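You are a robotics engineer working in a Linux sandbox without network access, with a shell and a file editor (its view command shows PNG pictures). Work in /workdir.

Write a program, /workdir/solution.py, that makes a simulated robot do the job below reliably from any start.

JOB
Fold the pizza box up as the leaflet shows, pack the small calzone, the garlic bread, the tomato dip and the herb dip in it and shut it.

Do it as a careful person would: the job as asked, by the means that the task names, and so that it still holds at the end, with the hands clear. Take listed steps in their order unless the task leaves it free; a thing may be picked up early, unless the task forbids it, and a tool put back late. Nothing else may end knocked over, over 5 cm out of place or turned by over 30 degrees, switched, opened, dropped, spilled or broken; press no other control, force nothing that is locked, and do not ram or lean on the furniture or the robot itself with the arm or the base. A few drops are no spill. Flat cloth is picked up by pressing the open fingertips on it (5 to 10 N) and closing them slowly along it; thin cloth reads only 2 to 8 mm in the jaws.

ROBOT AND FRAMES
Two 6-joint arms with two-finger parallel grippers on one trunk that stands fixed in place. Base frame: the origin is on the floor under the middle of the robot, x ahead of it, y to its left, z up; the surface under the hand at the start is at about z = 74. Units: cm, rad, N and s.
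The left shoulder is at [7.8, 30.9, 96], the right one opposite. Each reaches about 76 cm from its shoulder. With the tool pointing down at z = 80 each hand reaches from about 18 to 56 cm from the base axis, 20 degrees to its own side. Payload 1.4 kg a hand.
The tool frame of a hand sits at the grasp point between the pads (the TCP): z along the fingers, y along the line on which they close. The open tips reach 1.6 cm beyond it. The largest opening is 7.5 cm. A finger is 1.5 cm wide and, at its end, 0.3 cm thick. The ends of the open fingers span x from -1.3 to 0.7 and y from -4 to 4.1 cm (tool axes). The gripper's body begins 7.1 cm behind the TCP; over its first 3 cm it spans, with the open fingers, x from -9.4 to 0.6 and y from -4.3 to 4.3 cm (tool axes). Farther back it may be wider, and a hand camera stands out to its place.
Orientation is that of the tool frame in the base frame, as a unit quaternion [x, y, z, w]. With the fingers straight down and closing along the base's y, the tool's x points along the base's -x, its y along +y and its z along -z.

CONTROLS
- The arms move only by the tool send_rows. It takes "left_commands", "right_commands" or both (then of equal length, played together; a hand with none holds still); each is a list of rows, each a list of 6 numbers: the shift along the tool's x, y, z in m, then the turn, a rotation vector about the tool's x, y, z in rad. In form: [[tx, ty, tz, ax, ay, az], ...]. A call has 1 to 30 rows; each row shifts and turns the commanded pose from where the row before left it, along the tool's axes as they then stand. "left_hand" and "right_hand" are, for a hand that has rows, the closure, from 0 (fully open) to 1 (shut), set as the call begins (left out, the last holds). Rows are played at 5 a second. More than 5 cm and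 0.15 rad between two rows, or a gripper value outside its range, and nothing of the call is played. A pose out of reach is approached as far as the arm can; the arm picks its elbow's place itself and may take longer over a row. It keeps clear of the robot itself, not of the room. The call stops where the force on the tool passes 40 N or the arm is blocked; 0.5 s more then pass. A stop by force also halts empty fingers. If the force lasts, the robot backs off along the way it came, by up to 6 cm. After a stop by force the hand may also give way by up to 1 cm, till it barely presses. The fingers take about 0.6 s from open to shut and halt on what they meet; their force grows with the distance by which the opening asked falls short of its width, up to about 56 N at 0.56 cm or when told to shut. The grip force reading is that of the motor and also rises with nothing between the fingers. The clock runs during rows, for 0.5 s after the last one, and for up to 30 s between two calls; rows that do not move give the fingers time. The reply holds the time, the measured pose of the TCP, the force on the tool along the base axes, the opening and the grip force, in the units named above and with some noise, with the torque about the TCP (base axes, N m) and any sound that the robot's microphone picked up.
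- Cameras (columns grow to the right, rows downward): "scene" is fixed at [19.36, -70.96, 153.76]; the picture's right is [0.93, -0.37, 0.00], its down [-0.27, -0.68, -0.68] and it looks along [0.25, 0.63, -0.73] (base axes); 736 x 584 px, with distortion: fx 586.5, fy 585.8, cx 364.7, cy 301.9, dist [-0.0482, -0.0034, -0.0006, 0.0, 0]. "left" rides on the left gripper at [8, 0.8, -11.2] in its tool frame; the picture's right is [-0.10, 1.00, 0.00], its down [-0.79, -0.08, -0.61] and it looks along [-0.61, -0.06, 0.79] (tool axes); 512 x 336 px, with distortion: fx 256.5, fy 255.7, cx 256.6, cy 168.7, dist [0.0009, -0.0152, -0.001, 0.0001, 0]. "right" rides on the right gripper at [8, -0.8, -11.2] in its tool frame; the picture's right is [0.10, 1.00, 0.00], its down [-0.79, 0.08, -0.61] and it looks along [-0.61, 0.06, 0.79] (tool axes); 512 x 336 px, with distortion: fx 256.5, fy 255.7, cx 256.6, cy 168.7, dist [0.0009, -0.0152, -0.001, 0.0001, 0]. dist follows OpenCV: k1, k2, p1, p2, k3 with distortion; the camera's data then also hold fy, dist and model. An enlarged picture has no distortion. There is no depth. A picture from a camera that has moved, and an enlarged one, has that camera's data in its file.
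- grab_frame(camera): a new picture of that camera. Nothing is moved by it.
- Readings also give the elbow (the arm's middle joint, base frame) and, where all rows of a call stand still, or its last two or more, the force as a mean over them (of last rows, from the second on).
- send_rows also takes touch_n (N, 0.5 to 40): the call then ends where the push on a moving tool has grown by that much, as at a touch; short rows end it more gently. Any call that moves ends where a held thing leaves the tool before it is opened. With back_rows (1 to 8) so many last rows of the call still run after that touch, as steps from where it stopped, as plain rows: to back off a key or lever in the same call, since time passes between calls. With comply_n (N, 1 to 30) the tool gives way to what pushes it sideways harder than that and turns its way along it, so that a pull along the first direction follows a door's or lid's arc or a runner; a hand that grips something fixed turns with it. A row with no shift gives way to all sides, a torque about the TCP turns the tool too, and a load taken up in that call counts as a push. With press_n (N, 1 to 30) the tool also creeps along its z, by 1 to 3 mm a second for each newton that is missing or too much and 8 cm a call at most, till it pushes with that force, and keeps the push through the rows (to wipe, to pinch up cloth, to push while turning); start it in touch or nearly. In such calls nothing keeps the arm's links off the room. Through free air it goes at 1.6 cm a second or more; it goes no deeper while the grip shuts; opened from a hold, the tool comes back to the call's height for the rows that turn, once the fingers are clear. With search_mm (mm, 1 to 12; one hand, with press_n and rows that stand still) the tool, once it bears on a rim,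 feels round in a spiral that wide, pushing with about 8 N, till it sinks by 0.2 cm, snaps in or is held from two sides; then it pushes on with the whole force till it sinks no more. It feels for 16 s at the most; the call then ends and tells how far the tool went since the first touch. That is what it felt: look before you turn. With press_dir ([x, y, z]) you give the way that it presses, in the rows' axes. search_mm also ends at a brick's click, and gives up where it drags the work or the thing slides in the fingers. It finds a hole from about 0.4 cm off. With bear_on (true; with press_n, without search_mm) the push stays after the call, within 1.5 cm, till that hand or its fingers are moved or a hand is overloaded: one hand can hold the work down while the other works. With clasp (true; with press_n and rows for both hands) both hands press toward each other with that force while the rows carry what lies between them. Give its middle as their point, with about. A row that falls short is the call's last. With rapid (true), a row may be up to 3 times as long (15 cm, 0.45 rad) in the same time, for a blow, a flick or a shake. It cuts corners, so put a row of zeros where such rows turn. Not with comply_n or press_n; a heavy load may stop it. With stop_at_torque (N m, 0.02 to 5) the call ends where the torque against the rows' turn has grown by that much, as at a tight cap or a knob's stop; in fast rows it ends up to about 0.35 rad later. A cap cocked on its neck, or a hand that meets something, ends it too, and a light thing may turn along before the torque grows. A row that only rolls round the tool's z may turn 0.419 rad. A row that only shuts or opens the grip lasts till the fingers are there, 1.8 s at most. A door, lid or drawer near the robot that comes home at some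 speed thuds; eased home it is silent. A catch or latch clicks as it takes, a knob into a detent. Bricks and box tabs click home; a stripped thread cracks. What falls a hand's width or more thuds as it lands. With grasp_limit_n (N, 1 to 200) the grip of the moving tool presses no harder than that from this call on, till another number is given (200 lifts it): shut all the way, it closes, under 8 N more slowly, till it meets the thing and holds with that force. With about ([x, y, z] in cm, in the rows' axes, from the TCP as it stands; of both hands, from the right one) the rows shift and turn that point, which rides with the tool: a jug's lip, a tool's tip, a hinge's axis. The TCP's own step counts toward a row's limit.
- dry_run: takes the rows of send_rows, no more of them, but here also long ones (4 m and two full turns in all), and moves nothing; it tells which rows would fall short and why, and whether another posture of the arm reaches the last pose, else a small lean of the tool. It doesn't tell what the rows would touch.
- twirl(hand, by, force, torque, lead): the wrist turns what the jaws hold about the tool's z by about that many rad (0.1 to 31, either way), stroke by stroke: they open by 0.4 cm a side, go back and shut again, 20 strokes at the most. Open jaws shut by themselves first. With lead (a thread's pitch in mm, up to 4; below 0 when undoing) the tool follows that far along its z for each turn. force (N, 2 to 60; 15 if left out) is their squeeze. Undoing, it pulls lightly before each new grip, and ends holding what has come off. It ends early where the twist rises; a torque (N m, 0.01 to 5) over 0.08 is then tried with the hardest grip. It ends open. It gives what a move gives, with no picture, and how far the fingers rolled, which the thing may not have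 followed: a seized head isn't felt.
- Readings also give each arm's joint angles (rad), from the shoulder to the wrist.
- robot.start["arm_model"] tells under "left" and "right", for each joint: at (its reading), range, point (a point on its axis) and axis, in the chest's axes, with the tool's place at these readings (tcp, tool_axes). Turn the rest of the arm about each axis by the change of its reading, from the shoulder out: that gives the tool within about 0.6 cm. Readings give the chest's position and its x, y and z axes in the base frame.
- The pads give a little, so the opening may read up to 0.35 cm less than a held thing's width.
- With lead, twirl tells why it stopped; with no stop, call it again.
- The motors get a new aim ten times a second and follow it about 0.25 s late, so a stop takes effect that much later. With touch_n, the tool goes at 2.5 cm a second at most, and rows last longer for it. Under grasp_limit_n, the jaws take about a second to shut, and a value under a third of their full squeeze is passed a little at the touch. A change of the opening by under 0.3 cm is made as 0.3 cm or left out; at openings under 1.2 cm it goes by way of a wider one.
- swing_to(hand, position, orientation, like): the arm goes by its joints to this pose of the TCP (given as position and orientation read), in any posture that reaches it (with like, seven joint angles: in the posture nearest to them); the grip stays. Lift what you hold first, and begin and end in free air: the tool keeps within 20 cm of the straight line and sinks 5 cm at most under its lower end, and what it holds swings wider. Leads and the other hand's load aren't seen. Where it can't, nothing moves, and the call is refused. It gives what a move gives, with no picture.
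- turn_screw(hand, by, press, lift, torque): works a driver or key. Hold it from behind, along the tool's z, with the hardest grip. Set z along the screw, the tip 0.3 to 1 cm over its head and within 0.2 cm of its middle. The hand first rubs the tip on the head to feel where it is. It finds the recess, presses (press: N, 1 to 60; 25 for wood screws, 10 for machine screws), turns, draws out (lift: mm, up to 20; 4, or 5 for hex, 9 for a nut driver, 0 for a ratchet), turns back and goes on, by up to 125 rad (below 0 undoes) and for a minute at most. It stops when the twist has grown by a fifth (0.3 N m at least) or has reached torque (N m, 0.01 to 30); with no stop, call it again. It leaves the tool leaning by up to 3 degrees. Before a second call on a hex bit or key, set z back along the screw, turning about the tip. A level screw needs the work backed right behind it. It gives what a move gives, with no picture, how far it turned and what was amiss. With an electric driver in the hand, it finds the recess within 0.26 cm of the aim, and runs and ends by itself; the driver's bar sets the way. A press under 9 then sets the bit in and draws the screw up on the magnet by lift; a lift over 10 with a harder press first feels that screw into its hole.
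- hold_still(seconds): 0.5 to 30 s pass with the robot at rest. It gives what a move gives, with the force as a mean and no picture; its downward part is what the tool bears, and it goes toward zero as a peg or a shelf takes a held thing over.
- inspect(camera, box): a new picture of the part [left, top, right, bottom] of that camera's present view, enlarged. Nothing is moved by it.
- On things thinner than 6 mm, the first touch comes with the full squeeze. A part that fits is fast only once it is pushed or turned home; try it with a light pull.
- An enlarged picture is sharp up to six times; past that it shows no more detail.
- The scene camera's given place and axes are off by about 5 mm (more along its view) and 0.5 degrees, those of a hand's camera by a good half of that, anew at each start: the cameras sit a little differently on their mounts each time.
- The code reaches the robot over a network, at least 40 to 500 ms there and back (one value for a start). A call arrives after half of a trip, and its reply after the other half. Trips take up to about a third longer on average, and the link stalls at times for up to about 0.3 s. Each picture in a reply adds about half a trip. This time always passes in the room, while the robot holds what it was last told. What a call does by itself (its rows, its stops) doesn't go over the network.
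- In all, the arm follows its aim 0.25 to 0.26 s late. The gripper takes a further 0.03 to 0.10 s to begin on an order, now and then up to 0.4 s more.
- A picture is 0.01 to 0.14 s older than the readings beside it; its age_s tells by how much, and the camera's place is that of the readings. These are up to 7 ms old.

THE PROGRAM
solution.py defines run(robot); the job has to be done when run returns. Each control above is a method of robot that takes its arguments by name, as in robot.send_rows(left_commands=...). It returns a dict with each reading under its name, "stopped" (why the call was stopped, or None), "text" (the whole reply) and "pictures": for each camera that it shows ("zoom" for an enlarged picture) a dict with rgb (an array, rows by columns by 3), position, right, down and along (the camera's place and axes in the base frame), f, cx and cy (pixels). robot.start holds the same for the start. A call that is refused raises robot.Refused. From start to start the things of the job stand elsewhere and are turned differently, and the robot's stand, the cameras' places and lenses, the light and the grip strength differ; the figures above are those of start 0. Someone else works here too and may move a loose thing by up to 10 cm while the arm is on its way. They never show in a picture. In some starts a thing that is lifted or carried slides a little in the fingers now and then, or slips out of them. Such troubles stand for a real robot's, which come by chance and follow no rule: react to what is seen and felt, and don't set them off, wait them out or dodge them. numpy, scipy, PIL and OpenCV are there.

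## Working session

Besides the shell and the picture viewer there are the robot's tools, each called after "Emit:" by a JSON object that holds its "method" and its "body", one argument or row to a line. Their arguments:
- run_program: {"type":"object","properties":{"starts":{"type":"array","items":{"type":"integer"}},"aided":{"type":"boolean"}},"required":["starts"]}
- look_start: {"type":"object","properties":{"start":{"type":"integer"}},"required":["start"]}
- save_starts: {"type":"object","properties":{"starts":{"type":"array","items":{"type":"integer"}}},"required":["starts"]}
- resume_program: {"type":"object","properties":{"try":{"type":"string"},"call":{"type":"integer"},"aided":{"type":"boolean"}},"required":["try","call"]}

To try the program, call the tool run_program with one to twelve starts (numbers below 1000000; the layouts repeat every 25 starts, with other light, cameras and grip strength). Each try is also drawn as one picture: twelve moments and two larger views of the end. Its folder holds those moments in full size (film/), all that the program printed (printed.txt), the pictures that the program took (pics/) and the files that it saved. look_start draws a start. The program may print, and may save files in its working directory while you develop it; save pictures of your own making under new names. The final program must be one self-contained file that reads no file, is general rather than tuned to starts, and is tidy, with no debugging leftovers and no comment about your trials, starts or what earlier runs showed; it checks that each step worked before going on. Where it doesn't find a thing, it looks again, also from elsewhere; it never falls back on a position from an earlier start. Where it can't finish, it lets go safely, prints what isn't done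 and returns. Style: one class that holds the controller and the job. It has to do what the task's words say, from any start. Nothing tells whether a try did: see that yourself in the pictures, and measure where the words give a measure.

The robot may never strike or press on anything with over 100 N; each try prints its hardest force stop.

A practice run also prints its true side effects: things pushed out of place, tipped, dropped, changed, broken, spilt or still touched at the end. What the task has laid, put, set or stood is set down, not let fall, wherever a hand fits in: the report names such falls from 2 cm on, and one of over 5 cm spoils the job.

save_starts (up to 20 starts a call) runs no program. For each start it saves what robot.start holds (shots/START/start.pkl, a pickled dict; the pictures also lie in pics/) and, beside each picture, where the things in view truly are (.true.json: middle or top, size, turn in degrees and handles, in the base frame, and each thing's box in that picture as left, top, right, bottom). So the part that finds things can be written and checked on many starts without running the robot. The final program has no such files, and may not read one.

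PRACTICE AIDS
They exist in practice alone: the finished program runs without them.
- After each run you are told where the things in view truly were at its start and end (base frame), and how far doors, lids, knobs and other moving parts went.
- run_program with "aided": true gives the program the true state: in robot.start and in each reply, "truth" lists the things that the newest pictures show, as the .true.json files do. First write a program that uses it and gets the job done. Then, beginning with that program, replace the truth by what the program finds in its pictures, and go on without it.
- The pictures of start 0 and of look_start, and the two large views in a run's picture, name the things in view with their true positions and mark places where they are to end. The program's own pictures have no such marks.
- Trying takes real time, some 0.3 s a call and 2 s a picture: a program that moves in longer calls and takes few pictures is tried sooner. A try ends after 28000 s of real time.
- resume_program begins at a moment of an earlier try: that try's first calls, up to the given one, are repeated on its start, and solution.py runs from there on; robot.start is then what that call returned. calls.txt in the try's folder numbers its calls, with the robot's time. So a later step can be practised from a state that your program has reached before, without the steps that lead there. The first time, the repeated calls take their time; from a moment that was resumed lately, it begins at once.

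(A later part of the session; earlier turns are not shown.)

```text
truly, at the start (base frame, cm): pizza box middle [43.0, -11.2, 74.1], turned 19.0 degrees; small calzone middle [54.9, 40.9, 76.5], turned 138.0 degrees; pizza box inside top [43.0, -11.0, 74.3], turned 19.0 degrees; garlic bread middle [45.1, 49.8, 76.2], turned 138.0 degrees; tomato dip middle [31.5, -45.4, 75.5], turned -85.0 degrees; herb dip middle [56.1, -38.4, 75.5], turned -61.0 degrees; pizza box left back ear middle [27.4, -3.3, 74.1], turned to 0.0 degrees (shut 90.0, open 0.0); pizza box left side middle [31.6, -15.2, 74.1], turned to 0.0 degrees (shut 90.0, open 0.0); pizza box back wall middle [38.8, 0.7, 74.1], turned to -0.0 degrees (shut 90.0, open 0.0); pizza box lid flap middle [31.0, 23.1, 74.1], turned to 0.0 degrees (shut 90.0, open 0.0); pizza box left lid wing middle [24.2, 8.8, 74.1], turned to 0.0 degrees (shut 90.0, open 0.0); serving board middle [50.5, 45.0, 74.5], turned 48.0 degrees; pizza box left front ear middle [35.8, -27.2, 74.1], turned to -0.0 degrees (shut 90.0, open 0.0); pizza box lid middle [34.8, 12.1, 74.1], turned to 0.0 degrees (shut 90.0, open 0.0); pizza box front wall middle [47.2, -23.1, 74.1], turned to -0.0 degrees (shut 90.0, open 0.0); pizza box wall top middle [48.1, -25.7, 74.1], turned to -0.0 degrees (shut 90.0, open 0.0)
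truly, at the end (base frame, cm): pizza box middle [39.6, -12.4, 74.1], turned 9.0 degrees; pizza box left front ear middle [34.5, -23.2, 76.6], turned to 89.6 degrees (shut 90.0, open 0.0); pizza box wall top middle [41.1, -22.1, 79.1], turned to 88.4 degrees (shut 90.0, open 0.0); pizza box front wall middle [41.2, -22.4, 76.6], turned to 89.4 degrees (shut 90.0, open 0.0); pizza box inner wall middle [41.1, -21.7, 76.7], turned to 90.8 degrees (shut 90.0, open 0.0); pizza box left side middle [30.0, -13.9, 76.6], turned to 89.6 degrees (shut 90.0, open 0.0); pizza box left lid wing middle [30.4, -13.4, 76.8], turned to 88.4 degrees (shut 90.0, open 0.0); serving board middle [50.4, 45.0, 74.5], turned 48.0 degrees; pizza box lid middle [39.5, -11.7, 78.7], turned to 94.4 degrees (shut 90.0, open 0.0); pizza box right lid wing middle [48.7, -10.5, 76.8], turned to 88.4 degrees (shut 90.0, open 0.0); pizza box right side middle [49.1, -10.9, 76.6], turned to 89.6 degrees (shut 90.0, open 0.0); pizza box back wall middle [38.0, -2.2, 76.6], turned to 87.5 degrees (shut 90.0, open 0.0)
truly, parts that move: pizza box left back ear turns from 90 (shut) to 0 (open) degrees: 0 at the start, -16.7 to 150.6 on the way, 89.5 at the end; pizza box left side turns from 90 (shut) to 0 (open) degrees: 0 at the start, 0 to 143.3 on the way, 89.6 at the end; pizza box back wall turns from 90 (shut) to 0 (open) degrees: -0 at the start, -2.7 to 90.6 on the way, 87.5 at the end; pizza box lid flap turns from 90 (shut) to 0 (open) degrees: 0 at the start, -20.4 to 119.2 on the way, 85.3 at the end; pizza box left lid wing turns from 90 (shut) to 0 (open) degrees: 0 at the start, -0.1 to 149.1 on the way, 88.4 at the end; pizza box left front ear turns from 90 (shut) to 0 (open) degrees: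 -0 at the start, -32.3 to 135.8 on the way, 89.6 at the end; pizza box lid turns from 90 (shut) to 0 (open) degrees: 0 at the start, -1.5 to 94.5 on the way, 94.4 at the end; pizza box front wall turns from 90 (shut) to 0 (open) degrees: -0 at the start, -0 to 93.3 on the way, 89.4 at the end

start 83: the program ran to its end; ended at 2114 s after 1432 calls; force stops 0; side effects: none; picture: runs/072_start83/film.png
truly, at the start (base frame, cm): pizza box middle [46.2, 8.3, 74.1], turned -16.0 degrees; small calzone middle [58.6, 55.3, 76.5], turned 144.0 degrees; pizza box inside top [46.2, 8.5, 74.3], turned -16.0 degrees; garlic bread middle [48.1, 63.1, 76.2], turned 144.0 degrees; tomato dip middle [72.5, -24.2, 75.5], turned -78.0 degrees; herb dip middle [49.0, -26.7, 75.5], turned 95.0 degrees; pizza box left front ear middle [31.1, -0.7, 74.1], turned to -0.0 degrees (shut 90.0, open 0.0); pizza box inner wall middle [41.3, -9.2, 74.1], turned to 0.0 degrees (shut 90.0, open 0.0); pizza box wall top middle [42.0, -6.5, 74.1], turned to -0.0 degrees (shut 90.0, open 0.0); pizza box front wall middle [42.8, -3.9, 74.1], turned to -0.0 degrees (shut 90.0, open 0.0); pizza box left side middle [34.5, 11.6, 74.1], turned to 0.0 degrees (shut 90.0, open 0.0); pizza box right front ear middle [54.4, -7.2, 74.1], turned to -0.0 degrees (shut 90.0, open 0.0); serving board middle [53.9, 58.9, 74.5], turned 54.0 degrees; pizza box left lid wing middle [42.2, 35.4, 74.1], turned to 0.0 degrees (shut 90.0, open 0.0); pizza box right side middle [57.9, 5.0, 74.1], turned to 0.0 degrees (shut 90.0, open 0.0); pizza box left back ear middle [37.9, 23.7, 74.1], turned to 0.0 degrees (shut 90.0, open 0.0)
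truly, at the end (base frame, cm): pizza box middle [40.4, -10.4, 74.1], turned 6.0 degrees; pizza box inside top [40.4, -10.3, 74.3], turned 6.0 degrees; pizza box left front ear middle [34.7, -20.9, 76.6], turned to 89.6 degrees (shut 90.0, open 0.0); pizza box wall top middle [41.4, -20.3, 79.1], turned to 87.9 degrees (shut 90.0, open 0.0); pizza box front wall middle [41.4, -20.6, 76.6], turned to 89.4 degrees (shut 90.0, open 0.0); pizza box inner wall middle [41.4, -19.9, 76.7], turned to 91.2 degrees (shut 90.0, open 0.0); pizza box lid flap middle [41.3, -19.4, 76.4], turned to 85.5 degrees (shut 90.0, open 0.0); pizza box left side middle [30.8, -11.4, 76.6], turned to 89.6 degrees (shut 90.0, open 0.0); pizza box left lid wing middle [31.2, -11.0, 76.8], turned to 89.0 degrees (shut 90.0, open 0.0); pizza box lid middle [40.3, -9.8, 78.7], turned to 94.2 degrees (shut 90.0, open 0.0); pizza box right lid wing middle [49.6, -9.1, 76.8], turned to 88.3 degrees (shut 90.0, open 0.0); pizza box right side middle [50.0, -9.5, 76.6], turned to 89.6 degrees (shut 90.0, open 0.0); serving board middle [54.0, 59.0, 74.5], turned 54.0 degrees; pizza box left back ear middle [32.5, -1.4, 76.6], turned to 89.7 degrees (shut 90.0, open 0.0); pizza box back wall middle [39.4, -0.2, 76.6], turned to 87.7 degrees (shut 90.0, open 0.0)
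truly, parts that move: pizza box left front ear turns from 90 (shut) to 0 (open) degrees: -0 at the start, -30.3 to 139.4 on the way, 89.6 at the end; pizza box inner wall turns from 90 (shut) to 0 (open) degrees: 0 at the start, -1.5 to 110.7 on the way, 91.2 at the end; pizza box wall top turns from 90 (shut) to 0 (open) degrees: -0 at the start, -1.3 to 98.5 on the way, 87.9 at the end; pizza box front wall turns from 90 (shut) to 0 (open) degrees: -0 at the start, -0 to 92.9 on the way, 89.4 at the end; pizza box left side turns from 90 (shut) to 0 (open) degrees: 0 at the start, 0 to 143.5 on the way, 89.6 at the end; pizza box right front ear turns from 90 (shut) to 0 (open) degrees: -0 at the start, -31.4 to 141.1 on the way, 89.6 at the end; pizza box left lid wing turns from 90 (shut) to 0 (open) degrees: 0 at the start, -0.1 to 150.4 on the way, 89 at the end; pizza box right side turns from 90 (shut) to 0 (open) degrees: 0 at the start, 0 to 145.3 on the way, 89.6 at the end

start 84: the program ran to its end; ended at 1639 s after 1311 calls; force stops 0; side effects: none; picture: runs/072_start84/film.png
truly, at the start (base frame, cm): pizza box middle [44.6, -3.1, 74.1], turned 24.0 degrees; small calzone middle [64.8, 44.2, 76.5], turned -100.0 degrees; pizza box inside top [44.5, -3.0, 74.3], turned 24.0 degrees; garlic bread middle [62.5, 31.2, 76.2], turned -100.0 degrees; tomato dip middle [58.7, -36.8, 75.5], turned 29.0 degrees; herb dip middle [43.4, -39.8, 75.5], turned -109.0 degrees; pizza box left front ear middle [38.8, -19.7, 74.1], turned to -0.0 degrees (shut 90.0, open 0.0); pizza box left side middle [33.5, -8.1, 74.1], turned to 0.0 degrees (shut 90.0, open 0.0); pizza box front wall middle [49.8, -14.6, 74.1], turned to -0.0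 degrees (shut 90.0, open 0.0); pizza box wall top middle [50.9, -17.2, 74.1], turned to -0.0 degrees (shut 90.0, open 0.0); pizza box inner wall middle [52.1, -19.7, 74.1], turned to 0.0 degrees (shut 90.0, open 0.0); pizza box lid flap middle [29.6, 30.0, 74.1], turned to 0.0 degrees (shut 90.0, open 0.0); pizza box left back ear middle [28.4, 3.3, 74.1], turned to 0.0 degrees (shut 90.0, open 0.0); pizza box right front ear middle [60.9, -9.7, 74.1], turned to -0.0 degrees (shut 90.0, open 0.0); pizza box back wall middle [39.4, 8.4, 74.1], turned to -0.0 degrees (shut 90.0, open 0.0); pizza box right side middle [55.6, 1.9, 74.1], turned to 0.0 degrees (shut 90.0, open 0.0)
truly, at the end (base frame, cm): pizza box middle [40.3, -10.5, 74.1], turned 7.0 degrees; small calzone middle [65.2, 39.8, 77.6], turned -97.0 degrees; garlic bread middle [62.4, 31.1, 76.2], turned -99.0 degrees; tomato dip middle [55.1, -49.1, 75.5], turned 28.0 degrees; herb dip middle [43.5, -49.4, 75.5], turned -109.0 degrees; pizza box lid flap middle [36.1, 23.1, 82.7], turned to 57.9 degrees (shut 90.0, open 0.0); pizza box left front ear middle [34.8, -21.1, 76.6], turned to 89.6 degrees (shut 90.0, open 0.0); pizza box wall top middle [41.5, -20.3, 79.1], turned to 88.8 degrees (shut 90.0, open 0.0); pizza box front wall middle [41.6, -20.6, 76.6], turned to 89.4 degrees (shut 90.0, open 0.0); pizza box left lid wing middle [28.2, 12.1, 79.6], turned to 88.7 degrees (shut 90.0, open 0.0); pizza box left side middle [30.7, -11.7, 76.6], turned to 89.2 degrees (shut 90.0, open 0.0); pizza box lid middle [37.3, 13.5, 77.7], turned to 12.2 degrees (shut 90.0, open 0.0); pizza box right lid wing middle [46.5, 14.4, 79.6], turned to 88.9 degrees (shut 90.0, open 0.0); pizza box right side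 middle [49.9, -9.3, 76.6], turned to 89.2 degrees (shut 90.0, open 0.0); pizza box left back ear middle [32.2, -1.6, 76.6], turned to 89.3 degrees (shut 90.0, open 0.0); serving board middle [63.7, 38.3, 74.5], turned 170.0 degrees
truly, parts that move: pizza box left front ear turns from 90 (shut) to 0 (open) degrees: -0 at the start, -32.6 to 135.1 on the way, 89.6 at the end; pizza box left side turns from 90 (shut) to 0 (open) degrees: 0 at the start, 0 to 142.6 on the way, 89.2 at the end; pizza box front wall turns from 90 (shut) to 0 (open) degrees: -0 at the start, -0 to 93.3 on the way, 89.4 at the end; pizza box wall top turns from 90 (shut) to 0 (open) degrees: -0 at the start, -1.7 to 98.4 on the way, 88.8 at the end; pizza box inner wall turns from 90 (shut) to 0 (open) degrees: 0 at the start, -1.6 to 110.2 on the way, 90.3 at the end; pizza box lid flap turns from 90 (shut) to 0 (open) degrees: 0 at the start, -20 to 108.9 on the way, 57.9 at the end; pizza box left back ear turns from 90 (shut) to 0 (open) degrees: 0 at the start, -14.2 to 149.9 on the way, 89.3 at the end; pizza box right front ear turns from 90 (shut) to 0 (open) degrees: -0 at the start, -32.3 to 140.2 on the way, 89.6 at the end
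Could not crease the sides: the fingers have missed the card.
Could not pack the calzone: no hand can get at the calzone.
Could not pack the calzone: no hand can get at the calzone.
Could not pack the calzone: no hand can get at the calzone.

start 87: the program ran to its end; ended at 1862 s after 1665 calls; force stops 0; side effects: none; picture: runs/072_start87/film.png
truly, at the start (base frame, cm): pizza box middle [47.7, -13.2, 74.1], turned 14.0 degrees; small calzone middle [42.3, 38.5, 76.5], turned 30.0 degrees; pizza box inside top [47.7, -13.0, 74.3], turned 14.0 degrees; garlic bread middle [53.8, 45.0, 76.2], turned 31.0 degrees; tomato dip middle [43.4, -47.7, 75.5], turned 139.0 degrees; herb dip middle [75.4, -34.4, 75.5], turned -166.0 degrees; pizza box left side middle [36.0, -16.1, 74.1], turned to 0.0 degrees (shut 90.0, open 0.0); pizza box left front ear middle [39.0, -28.5, 74.1], turned to -0.0 degrees (shut 90.0, open 0.0); pizza box left back ear middle [33.0, -3.9, 74.1], turned to 0.0 degrees (shut 90.0, open 0.0); pizza box front wall middle [50.8, -25.4, 74.1], turned to -0.0 degrees (shut 90.0, open 0.0); pizza box wall top middle [51.4, -28.1, 74.1], turned to -0.0 degrees (shut 90.0, open 0.0); serving board middle [47.6, 41.4, 74.5], turned -59.0 degrees; pizza box inner wall middle [52.1, -30.8, 74.1], turned to 0.0 degrees (shut 90.0, open 0.0); pizza box back wall middle [44.7, -0.9, 74.1], turned to -0.0 degrees (shut 90.0, open 0.0); pizza box lid flap middle [39.0, 22.1, 74.1], turned to 0.0 degrees (shut 90.0, open 0.0); pizza box right side middle [59.5, -10.3, 74.1], turned to 0.0 degrees (shut 90.0, open 0.0)
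truly, at the end (base frame, cm): pizza box middle [39.7, -10.4, 74.2], turned 10.0 degrees; pizza box inside top [39.6, -10.3, 74.3], turned 10.0 degrees; garlic bread middle [56.2, 46.7, 76.2], turned 39.0 degrees; tomato dip middle [43.4, -47.7, 75.5], turned 139.0 degrees; herb dip middle [75.4, -34.4, 75.5], turned -166.0 degrees; pizza box left front ear middle [34.6, -21.6, 76.8], turned to 84.4 degrees (shut 90.0, open 0.0); pizza box wall top middle [42.0, -23.4, 78.4], turned to 34.3 degrees (shut 90.0, open 0.0); pizza box inner wall middle [41.6, -21.1, 79.2], turned to 81.1 degrees (shut 90.0, open 0.0); pizza box lid flap middle [33.3, 25.4, 74.2], turned to 0.0 degrees (shut 90.0, open 0.0); pizza box front wall middle [41.7, -21.9, 76.1], turned to 52.8 degrees (shut 90.0, open 0.0); pizza box left side middle [30.0, -12.2, 76.6], turned to 86.0 degrees (shut 90.0, open 0.0); pizza box right front ear middle [48.1, -19.0, 76.7], turned to 87.9 degrees (shut 90.0, open 0.0); serving board middle [50.6, 42.2, 74.5], turned -51.0 degrees; pizza box lid middle [35.3, 13.9, 74.1], turned to -0.0 degrees (shut 90.0, open 0.0); pizza box left lid wing middle [24.3, 12.3, 74.2], turned to 0.1 degrees (shut 90.0, open 0.0); pizza box right lid wing middle [46.2, 16.2, 74.2], turned to 1.0 degrees (shut 90.0, open 0.0)
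truly, parts that move: pizza box left side turns from 90 (shut) to 0 (open) degrees: 0 at the start, 0 to 143.7 on the way, 86 at the end; pizza box left front ear turns from 90 (shut) to 0 (open) degrees: -0 at the start, -32.5 to 144.3 on the way, 84.4 at the end; pizza box left back ear turns from 90 (shut) to 0 (open) degrees: 0 at the start, -17.7 to 111.3 on the way, 62.6 at the end; pizza box front wall turns from 90 (shut) to 0 (open) degrees: -0 at the start, -0 to 92.1 on the way, 52.8 at the end; pizza box wall top turns from 90 (shut) to 0 (open) degrees: -0 at the start, -1.7 to 66.8 on the way, 34.3 at the end; pizza box inner wall turns from 90 (shut) to 0 (open) degrees: 0 at the start, -1.4 to 137.7 on the way, 81.1 at the end; pizza box back wall turns from 90 (shut) to 0 (open) degrees: -0 at the start, -2.1 to 5.9 on the way, -0 at the end; pizza box lid flap turns from 90 (shut) to 0 (open) degrees: 0 at the start, 0 to 0 on the way, 0 at the end
Could not roll the front wall: the tabs do not go into their slots.
Could not roll the front wall: the tabs do not go into their slots.
Could not roll the front wall: the tabs do not go into their slots.

start 90: the program ran to its end; ended at 1595 s after 1423 calls; force stops 0; side effects: none; picture: runs/072_start90/film.png
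truly, at the start (base frame, cm): pizza box middle [48.3, -2.3, 74.1], turned 16.0 degrees; small calzone middle [66.5, 50.4, 76.5], turned 156.0 degrees; pizza box inside top [48.3, -2.2, 74.3], turned 16.0 degrees; garlic bread middle [54.5, 55.9, 76.2], turned 156.0 degrees; tomato dip middle [70.2, -27.2, 75.5], turned -51.0 degrees; herb dip middle [58.3, -28.5, 75.5], turned 173.0 degrees; pizza box left side middle [36.7, -5.6, 74.1], turned to 0.0 degrees (shut 90.0, open 0.0); pizza box left front ear middle [40.1, -17.9, 74.1], turned to -0.0 degrees (shut 90.0, open 0.0); pizza box left back ear middle [33.3, 6.5, 74.1], turned to 0.0 degrees (shut 90.0, open 0.0); pizza box front wall middle [51.7, -14.5, 74.1], turned to -0.0 degrees (shut 90.0, open 0.0); pizza box wall top middle [52.5, -17.2, 74.1], turned to -0.0 degrees (shut 90.0, open 0.0); pizza box inner wall middle [53.2, -19.8, 74.1], turned to 0.0 degrees (shut 90.0, open 0.0); pizza box lid flap middle [38.6, 32.7, 74.1], turned to 0.0 degrees (shut 90.0, open 0.0); pizza box back wall middle [45.0, 9.8, 74.1], turned to -0.0 degrees (shut 90.0, open 0.0); pizza box left lid wing middle [30.9, 18.8, 74.1], turned to 0.0 degrees (shut 90.0, open 0.0); pizza box right side middle [60.0, 0.9, 74.1], turned to 0.0 degrees (shut 90.0, open 0.0)
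truly, at the end (base frame, cm): pizza box middle [41.5, -10.4, 74.1], turned 6.0 degrees; pizza box left front ear middle [35.9, -20.9, 76.6], turned to 89.6 degrees (shut 90.0, open 0.0); pizza box wall top middle [42.6, -20.2, 79.1], turned to 87.1 degrees (shut 90.0, open 0.0); pizza box front wall middle [42.7, -20.5, 76.6], turned to 89.4 degrees (shut 90.0, open 0.0); pizza box inner wall middle [42.6, -19.8, 76.7], turned to 92.2 degrees (shut 90.0, open 0.0); pizza box left side middle [31.9, -11.5, 76.6], turned to 89.6 degrees (shut 90.0, open 0.0); pizza box left lid wing middle [32.3, -11.0, 76.8], turned to 88.2 degrees (shut 90.0, open 0.0); pizza box lid middle [41.5, -9.7, 78.7], turned to 94.2 degrees (shut 90.0, open 0.0); pizza box right lid wing middle [50.7, -8.9, 76.8], turned to 88.3 degrees (shut 90.0, open 0.0); pizza box right side middle [51.2, -9.3, 76.6], turned to 89.6 degrees (shut 90.0, open 0.0); pizza box left back ear middle [33.6, -1.4, 76.6], turned to 89.9 degrees (shut 90.0, open 0.0); serving board middle [61.1, 53.0, 74.5], turned 66.0 degrees; pizza box back wall middle [40.4, -0.2, 76.6], turned to 87.8 degrees (shut 90.0, open 0.0); pizza box right back ear middle [47.3, 0.1, 76.6], turned to 89.9 degrees (shut 90.0, open 0.0)
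truly, parts that move: pizza box left side turns from 90 (shut) to 0 (open) degrees: 0 at the start, 0 to 143.1 on the way, 89.6 at the end; pizza box left front ear turns from 90 (shut) to 0 (open) degrees: -0 at the start, -31.4 to 141.8 on the way, 89.6 at the end; pizza box left back ear turns from 90 (shut) to 0 (open) degrees: 0 at the start, -16.1 to 162.5 on the way, 89.9 at the end; pizza box front wall turns from 90 (shut) to 0 (open) degrees: -0 at the start, -0 to 94.6 on the way, 89.4 at the end; pizza box wall top turns from 90 (shut) to 0 (open) degrees: -0 at the start, -1.6 to 98.2 on the way, 87.1 at the end; pizza box inner wall turns from 90 (shut) to 0 (open) degrees: 0 at the start, -1.5 to 110.5 on the way, 92.2 at the end; pizza box lid flap turns from 90 (shut) to 0 (open) degrees: 0 at the start, -19.4 to 109.1 on the way, 85.5 at the end; pizza box back wall turns from 90 (shut) to 0 (open) degrees: -0 at the start, -1.4 to 90.7 on the way, 87.8 at the end

start 69: the program ran to its end; ended at 1899 s after 1419 calls; force stops 0; side effects: pz calzone broken; picture: runs/072_start69/film.png
truly, at the start (base frame, cm): pizza box middle [50.5, -18.0, 74.1], turned 6.0 degrees; small calzone middle [55.3, 47.6, 76.5], turned -83.0 degrees; pizza box inside top [50.4, -17.9, 74.3], turned 6.0 degrees; garlic bread middle [56.8, 34.4, 76.2], turned -83.0 degrees; tomato dip middle [41.4, -53.7, 75.5], turned -66.0 degrees; herb dip middle [51.1, -47.0, 75.5], turned -86.0 degrees; pizza box left side middle [38.4, -19.2, 74.1], turned to 0.0 degrees (shut 90.0, open 0.0); pizza box left front ear middle [39.6, -31.9, 74.1], turned to -0.0 degrees (shut 90.0, open 0.0); pizza box left back ear middle [37.2, -6.7, 74.1],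 turned to 0.0 degrees (shut 90.0, open 0.0); serving board middle [55.9, 41.6, 74.5], turned -173.0 degrees; pizza box front wall middle [51.7, -30.6, 74.1], turned to -0.0 degrees (shut 90.0, open 0.0); pizza box wall top middle [51.9, -33.4, 74.1], turned to -0.0 degrees (shut 90.0, open 0.0); pizza box lid flap middle [47.0, 18.2, 74.1], turned to 0.0 degrees (shut 90.0, open 0.0); pizza box inner wall middle [52.2, -36.1, 74.1], turned to 0.0 degrees (shut 90.0, open 0.0); pizza box back wall middle [49.2, -5.5, 74.1], turned to -0.0 degrees (shut 90.0, open 0.0); pizza box left lid wing middle [37.0, 5.8, 74.1], turned to 0.0 degrees (shut 90.0, open 0.0)
truly, at the end (base frame, cm): pizza box middle [39.7, -12.4, 74.1], turned 5.0 degrees; pizza box left front ear middle [33.8, -22.7, 76.6], turned to 89.6 degrees (shut 90.0, open 0.0); pizza box wall top middle [40.5, -22.2, 79.1], turned to 87.5 degrees (shut 90.0, open 0.0); pizza box front wall middle [40.5, -22.5, 76.6], turned to 89.4 degrees (shut 90.0, open 0.0); pizza box inner wall middle [40.5, -21.8, 76.7], turned to 91.7 degrees (shut 90.0, open 0.0); pizza box left side middle [30.0, -13.2, 76.6], turned to 89.6 degrees (shut 90.0, open 0.0); pizza box left lid wing middle [30.4, -12.7, 76.8], turned to 88.4 degrees (shut 90.0, open 0.0); pizza box lid middle [39.6, -11.6, 78.7], turned to 94.4 degrees (shut 90.0, open 0.0); serving board middle [56.5, 41.8, 74.5], turned -171.0 degrees; pizza box right lid wing middle [48.9, -11.1, 76.8], turned to 88.5 degrees (shut 90.0, open 0.0); pizza box right side middle [49.3, -11.5, 76.6], turned to 89.6 degrees (shut 90.0, open 0.0); pizza box back wall middle [38.8, -2.1, 76.6], turned to 87.5 degrees (shut 90.0, open 0.0)
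truly, parts that move: pizza box left side turns from 90 (shut) to 0 (open) degrees: 0 at the start, 0 to 141.9 on the way, 89.6 at the end; pizza box left front ear turns from 90 (shut) to 0 (open) degrees: -0 at the start, -32.1 to 137.7 on the way, 89.6 at the end; pizza box left back ear turns from 90 (shut) to 0 (open) degrees: 0 at the start, -12.7 to 148.2 on the way, 89.4 at the end; pizza box front wall turns from 90 (shut) to 0 (open) degrees: -0 at the start, -0 to 93 on the way, 89.4 at the end; pizza box wall top turns from 90 (shut) to 0 (open) degrees: -0 at the start, -1.5 to 98.4 on the way, 87.5 at the end; pizza box lid flap turns from 90 (shut) to 0 (open) degrees: 0 at the start, -19.9 to 117.2 on the way, 85.3 at the end; pizza box inner wall turns from 90 (shut) to 0 (open) degrees: 0 at the start, -1.5 to 109.7 on the way, 91.7 at the end; pizza box back wall turns from 90 (shut) to 0 (open) degrees: -0 at the start, -2.4 to 90.6 on the way, 87.5 at the end

start 96: the program ran to its end; ended at 1445 s after 1245 calls; force stops 0; side effects: none; picture: runs/072_start96/film.png
truly, at the start (base frame, cm): pizza box middle [39.2, 6.5, 74.1], turned 5.0 degrees; small calzone middle [74.6, 44.2, 76.5], turned -169.0 degrees; pizza box inside top [39.2, 6.6, 74.3], turned 5.0 degrees; garlic bread middle [61.6, 41.9, 76.2], turned -169.0 degrees; tomato dip middle [32.3, -22.7, 75.5], turned -67.0 degrees; herb dip middle [45.4, -30.6, 75.5], turned 39.0 degrees; pizza box left front ear middle [28.3, -7.3, 74.1], turned to -0.0 degrees (shut 90.0, open 0.0); pizza box lid flap middle [36.0, 42.7, 74.1], turned to 0.0 degrees (shut 90.0, open 0.0); pizza box left side middle [27.2, 5.4, 74.1], turned to 0.0 degrees (shut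 90.0, open 0.0); pizza box front wall middle [40.4, -6.1, 74.1], turned to -0.0 degrees (shut 90.0, open 0.0); pizza box wall top middle [40.6, -8.9, 74.1], turned to -0.0 degrees (shut 90.0, open 0.0); pizza box inner wall middle [40.9, -11.6, 74.1], turned to 0.0 degrees (shut 90.0, open 0.0); pizza box left lid wing middle [25.9, 30.4, 74.1], turned to 0.0 degrees (shut 90.0, open 0.0); pizza box left back ear middle [26.1, 17.9, 74.1], turned to 0.0 degrees (shut 90.0, open 0.0); pizza box lid middle [37.1, 31.1, 74.1], turned to 0.0 degrees (shut 90.0, open 0.0); pizza box right front ear middle [52.4, -5.2, 74.1], turned to -0.0 degrees (shut 90.0, open 0.0)
truly, at the end (base frame, cm): pizza box middle [40.6, -10.4, 74.1], turned 7.0 degrees; small calzone middle [78.8, 44.4, 76.5], turned -146.0 degrees; pizza box inside top [40.6, -10.3, 74.3], turned 7.0 degrees; garlic bread middle [44.4, -6.9, 75.5], turned 97.0 degrees; tomato dip middle [32.6, -49.5, 75.5], turned -66.0 degrees; herb dip middle [45.1, -49.2, 75.5], turned 40.0 degrees; pizza box lid flap middle [36.5, 23.3, 82.4], turned to 57.8 degrees (shut 90.0, open 0.0); pizza box left front ear middle [35.1, -21.0, 76.6], turned to 89.6 degrees (shut 90.0, open 0.0); pizza box wall top middle [41.8, -20.2, 79.1], turned to 88.9 degrees (shut 90.0, open 0.0); pizza box front wall middle [41.8, -20.6, 76.6], turned to 89.4 degrees (shut 90.0, open 0.0); pizza box left lid wing middle [28.5, 12.3, 79.5], turned to 88.4 degrees (shut 90.0, open 0.0); pizza box left side middle [31.0, -11.6, 76.6], turned to 89.2 degrees (shut 90.0, open 0.0); pizza box lid middle [37.7, 13.6, 77.6], turned to 10.9 degrees (shut 90.0, open 0.0); pizza box right lid wing middle [46.9, 14.5, 79.5], turned to 89.4 degrees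 (shut 90.0, open 0.0); pizza box right side middle [50.2, -9.3, 76.6], turned to 89.2 degrees (shut 90.0, open 0.0); pizza box left back ear middle [32.5, -1.4, 76.6], turned to 88.3 degrees (shut 90.0, open 0.0)
truly, parts that move: pizza box left front ear turns from 90 (shut) to 0 (open) degrees: -0 at the start, -33.7 to 138.3 on the way, 89.6 at the end; pizza box lid flap turns from 90 (shut) to 0 (open) degrees: 0 at the start, -18.7 to 109.1 on the way, 57.8 at the end; pizza box left side turns from 90 (shut) to 0 (open) degrees: 0 at the start, 0 to 142.9 on the way, 89.2 at the end; pizza box front wall turns from 90 (shut) to 0 (open) degrees: -0 at the start, -0 to 94.1 on the way, 89.4 at the end; pizza box wall top turns from 90 (shut) to 0 (open) degrees: -0 at the start, -1.5 to 98.3 on the way, 88.9 at the end; pizza box inner wall turns from 90 (shut) to 0 (open) degrees: 0 at the start, -1.5 to 109.1 on the way, 90.2 at the end; pizza box left lid wing turns from 90 (shut) to 0 (open) degrees: 0 at the start, -0.5 to 148.2 on the way, 88.4 at the end; pizza box left back ear turns from 90 (shut) to 0 (open) degrees: 0 at the start, -14.7 to 148.5 on the way, 88.3 at the end
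Could not pack the calzone: no hand can get at the calzone.
Could not pack the calzone: no hand can get at the calzone.
Could not pack the calzone: no hand can get at the calzone.

start 74: the program ran to its end; ended at 1780 s after 1435 calls; force stops 0; side effects: none; picture: runs/072_start74/film.png
truly, at the start (base frame, cm): pizza box middle [43.3, 0.0, 74.1], turned 9.0 degrees; small calzone middle [69.2, 46.7, 76.5], turned -163.0 degrees; pizza box inside top [43.2, 0.1, 74.3], turned 9.0 degrees; garlic bread middle [56.6, 42.9, 76.2], turned -163.0 degrees; tomato dip middle [52.4, -36.5, 75.5], turned -138.0 degrees; herb dip middle [27.2, -24.6, 75.5], turned 47.0 degrees; pizza box left front ear middle [33.4, -14.6, 74.1], turned to -0.0 degrees (shut 90.0, open 0.0); pizza box left side middle [31.3, -2.0, 74.1], turned to 0.0 degrees (shut 90.0, open 0.0); pizza box lid flap middle [37.3, 35.9, 74.1], turned to 0.0 degrees (shut 90.0, open 0.0); pizza box front wall middle [45.3, -12.5, 74.1], turned to -0.0 degrees (shut 90.0, open 0.0); pizza box wall top middle [45.8, -15.2, 74.1], turned to -0.0 degrees (shut 90.0, open 0.0); pizza box left back ear middle [29.3, 10.4, 74.1], turned to 0.0 degrees (shut 90.0, open 0.0); pizza box inner wall middle [46.2, -17.9, 74.1], turned to 0.0 degrees (shut 90.0, open 0.0); pizza box lid middle [39.2, 24.4, 74.1], turned to 0.0 degrees (shut 90.0, open 0.0); pizza box left lid wing middle [28.2, 22.9, 74.1], turned to 0.0 degrees (shut 90.0, open 0.0); pizza box back wall middle [41.2, 12.4, 74.1], turned to -0.0 degrees (shut 90.0, open 0.0)
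truly, at the end (base frame, cm): pizza box middle [41.4, -9.4, 74.1], turned 9.0 degrees; pizza box left front ear middle [36.2, -20.2, 76.6], turned to 89.6 degrees (shut 90.0, open 0.0); pizza box wall top middle [42.9, -19.2, 79.1], turned to 87.9 degrees (shut 90.0, open 0.0); pizza box front wall middle [42.9, -19.5, 76.6], turned to 89.4 degrees (shut 90.0, open 0.0); pizza box inner wall middle [42.8, -18.8, 76.7], turned to 91.2 degrees (shut 90.0, open 0.0); pizza box left side middle [31.8, -10.9, 76.6], turned to 89.6 degrees (shut 90.0, open 0.0); pizza box left lid wing middle [32.2, -10.4, 76.8], turned to 87.9 degrees (shut 90.0, open 0.0); pizza box lid middle [41.3, -8.7, 78.7], turned to 94.4 degrees (shut 90.0, open 0.0); serving board middle [63.5, 45.0, 74.5], turned 107.0 degrees; pizza box right lid wing middle [50.5, -7.6, 76.8], turned to 88.4 degrees (shut 90.0, open 0.0); pizza box right side middle [51.0, -8.0, 76.6], turned to 89.6 degrees (shut 90.0, open 0.0); pizza box back wall middle [39.9, 0.7, 76.6], turned to 87.5 degrees (shut 90.0, open 0.0)
truly, parts that move: pizza box left front ear turns from 90 (shut) to 0 (open) degrees: -0 at the start, -33.2 to 135.5 on the way, 89.6 at the end; pizza box left side turns from 90 (shut) to 0 (open) degrees: 0 at the start, 0 to 142.8 on the way, 89.6 at the end; pizza box lid flap turns from 90 (shut) to 0 (open) degrees: 0 at the start, -20.6 to 114.3 on the way, 85.3 at the end; pizza box front wall turns from 90 (shut) to 0 (open) degrees: -0 at the start, -0 to 93.5 on the way, 89.4 at the end; pizza box wall top turns from 90 (shut) to 0 (open) degrees: -0 at the start, -1.4 to 98.3 on the way, 87.9 at the end; pizza box left back ear turns from 90 (shut) to 0 (open) degrees: 0 at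 the start, -14.6 to 151.8 on the way, 89.5 at the end; pizza box inner wall turns from 90 (shut) to 0 (open) degrees: 0 at the start, -1.5 to 109.3 on the way, 91.2 at the end; pizza box lid turns from 90 (shut) to 0 (open) degrees: 0 at the start, -2.7 to 94.4 on the way, 94.4 at the end

start 91: the program ran to its end; ended at 2021 s after 1462 calls; force stops 0; side effects: none; picture: runs/072_start91/film.png
truly, at the start (base frame, cm): pizza box middle [53.2, 2.7, 74.1], turned 24.0 degrees; small calzone middle [68.3, 44.4, 76.5], turned 142.0 degrees; pizza box inside top [53.1, 2.8, 74.3], turned 24.0 degrees; garlic bread middle [57.9, 52.5, 76.2], turned 142.0 degrees; tomato dip middle [53.0, -25.7, 75.5], turned 99.0 degrees; herb dip middle [65.2, -33.5, 75.5], turned -94.0 degrees; pizza box lid flap middle [38.5, 35.9, 74.1], turned to 0.0 degrees (shut 90.0, open 0.0); pizza box left lid wing middle [32.9, 21.1, 74.1], turned to 0.0 degrees (shut 90.0, open 0.0); pizza box lid middle [43.2, 25.3, 74.1], turned to 0.0 degrees (shut 90.0, open 0.0); pizza box left front ear middle [47.3, -13.9, 74.1], turned to -0.0 degrees (shut 90.0, open 0.0); pizza box right lid wing middle [53.3, 30.1, 74.1], turned to 0.0 degrees (shut 90.0, open 0.0)
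truly, at the end (base frame, cm): pizza box middle [38.9, -11.5, 74.1], turned 2.0 degrees; pizza box inside top [38.9, -11.4, 74.3], turned 2.0 degrees; pizza box left front ear middle [32.5, -21.6, 76.6], turned to 89.6 degrees (shut 90.0, open 0.0); pizza box wall top middle [39.2, -21.4, 79.1], turned to 87.9 degrees (shut 90.0, open 0.0); pizza box front wall middle [39.2, -21.7, 76.6], turned to 89.4 degrees (shut 90.0, open 0.0); pizza box inner wall middle [39.2, -21.0, 76.7], turned to 91.3 degrees (shut 90.0, open 0.0); pizza box lid flap middle [39.2, -20.5, 76.4], turned to 85.3 degrees (shut 90.0, open 0.0); pizza box left side middle [29.2, -11.9, 76.6], turned to 89.6 degrees (shut 90.0, open 0.0); pizza box left lid wing middle [29.6, -11.4, 76.8], turned to 88.2 degrees (shut 90.0, open 0.0); pizza box lid middle [38.8, -10.8, 78.7], turned to 94.4 degrees (shut 90.0, open 0.0); pizza box right side middle [48.5, -11.2, 76.6], turned to 89.6 degrees (shut 90.0, open 0.0); pizza box right lid wing middle [48.1, -10.8, 76.8], turned to 88.2 degrees (shut 90.0, open 0.0); serving board middle [60.7, 47.4, 74.5], turned 53.0 degrees; pizza box back wall middle [38.5, -1.3, 76.6], turned to 87.5 degrees (shut 90.0, open 0.0); pizza box right back ear middle [45.4, -1.5, 76.6], turned to 89.5 degrees (shut 90.0, open 0.0)
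truly, parts that move: pizza box lid flap turns from 90 (shut) to 0 (open) degrees: 0 at the start, -19.5 to 113.6 on the way, 85.3 at the end; pizza box left lid wing turns from 90 (shut) to 0 (open) degrees: 0 at the start, 0 to 148.2 on the way, 88.2 at the end; pizza box lid turns from 90 (shut) to 0 (open) degrees: 0 at the start, -1.7 to 94.5 on the way, 94.4 at the end; pizza box left front ear turns from 90 (shut) to 0 (open) degrees: -0 at the start, -27.3 to 142.2 on the way, 89.6 at the end; pizza box right lid wing turns from 90 (shut) to 0 (open) degrees: 0 at the start, -0.6 to 148.3 on the way, 88.2 at the end; pizza box left back ear turns from 90 (shut) to 0 (open) degrees: 0 at the start, -17.9 to 159.2 on the way, 89.5 at the end; pizza box back wall turns from 90 (shut) to 0 (open) degrees: -0 at the start, -3.9 to 90.7 on the way, 87.5 at the end; pizza box right back ear turns from 90 (shut) to 0 (open) degrees: 0 at the start, -22.4 to 159.4 on the way, 89.5 at the end
```

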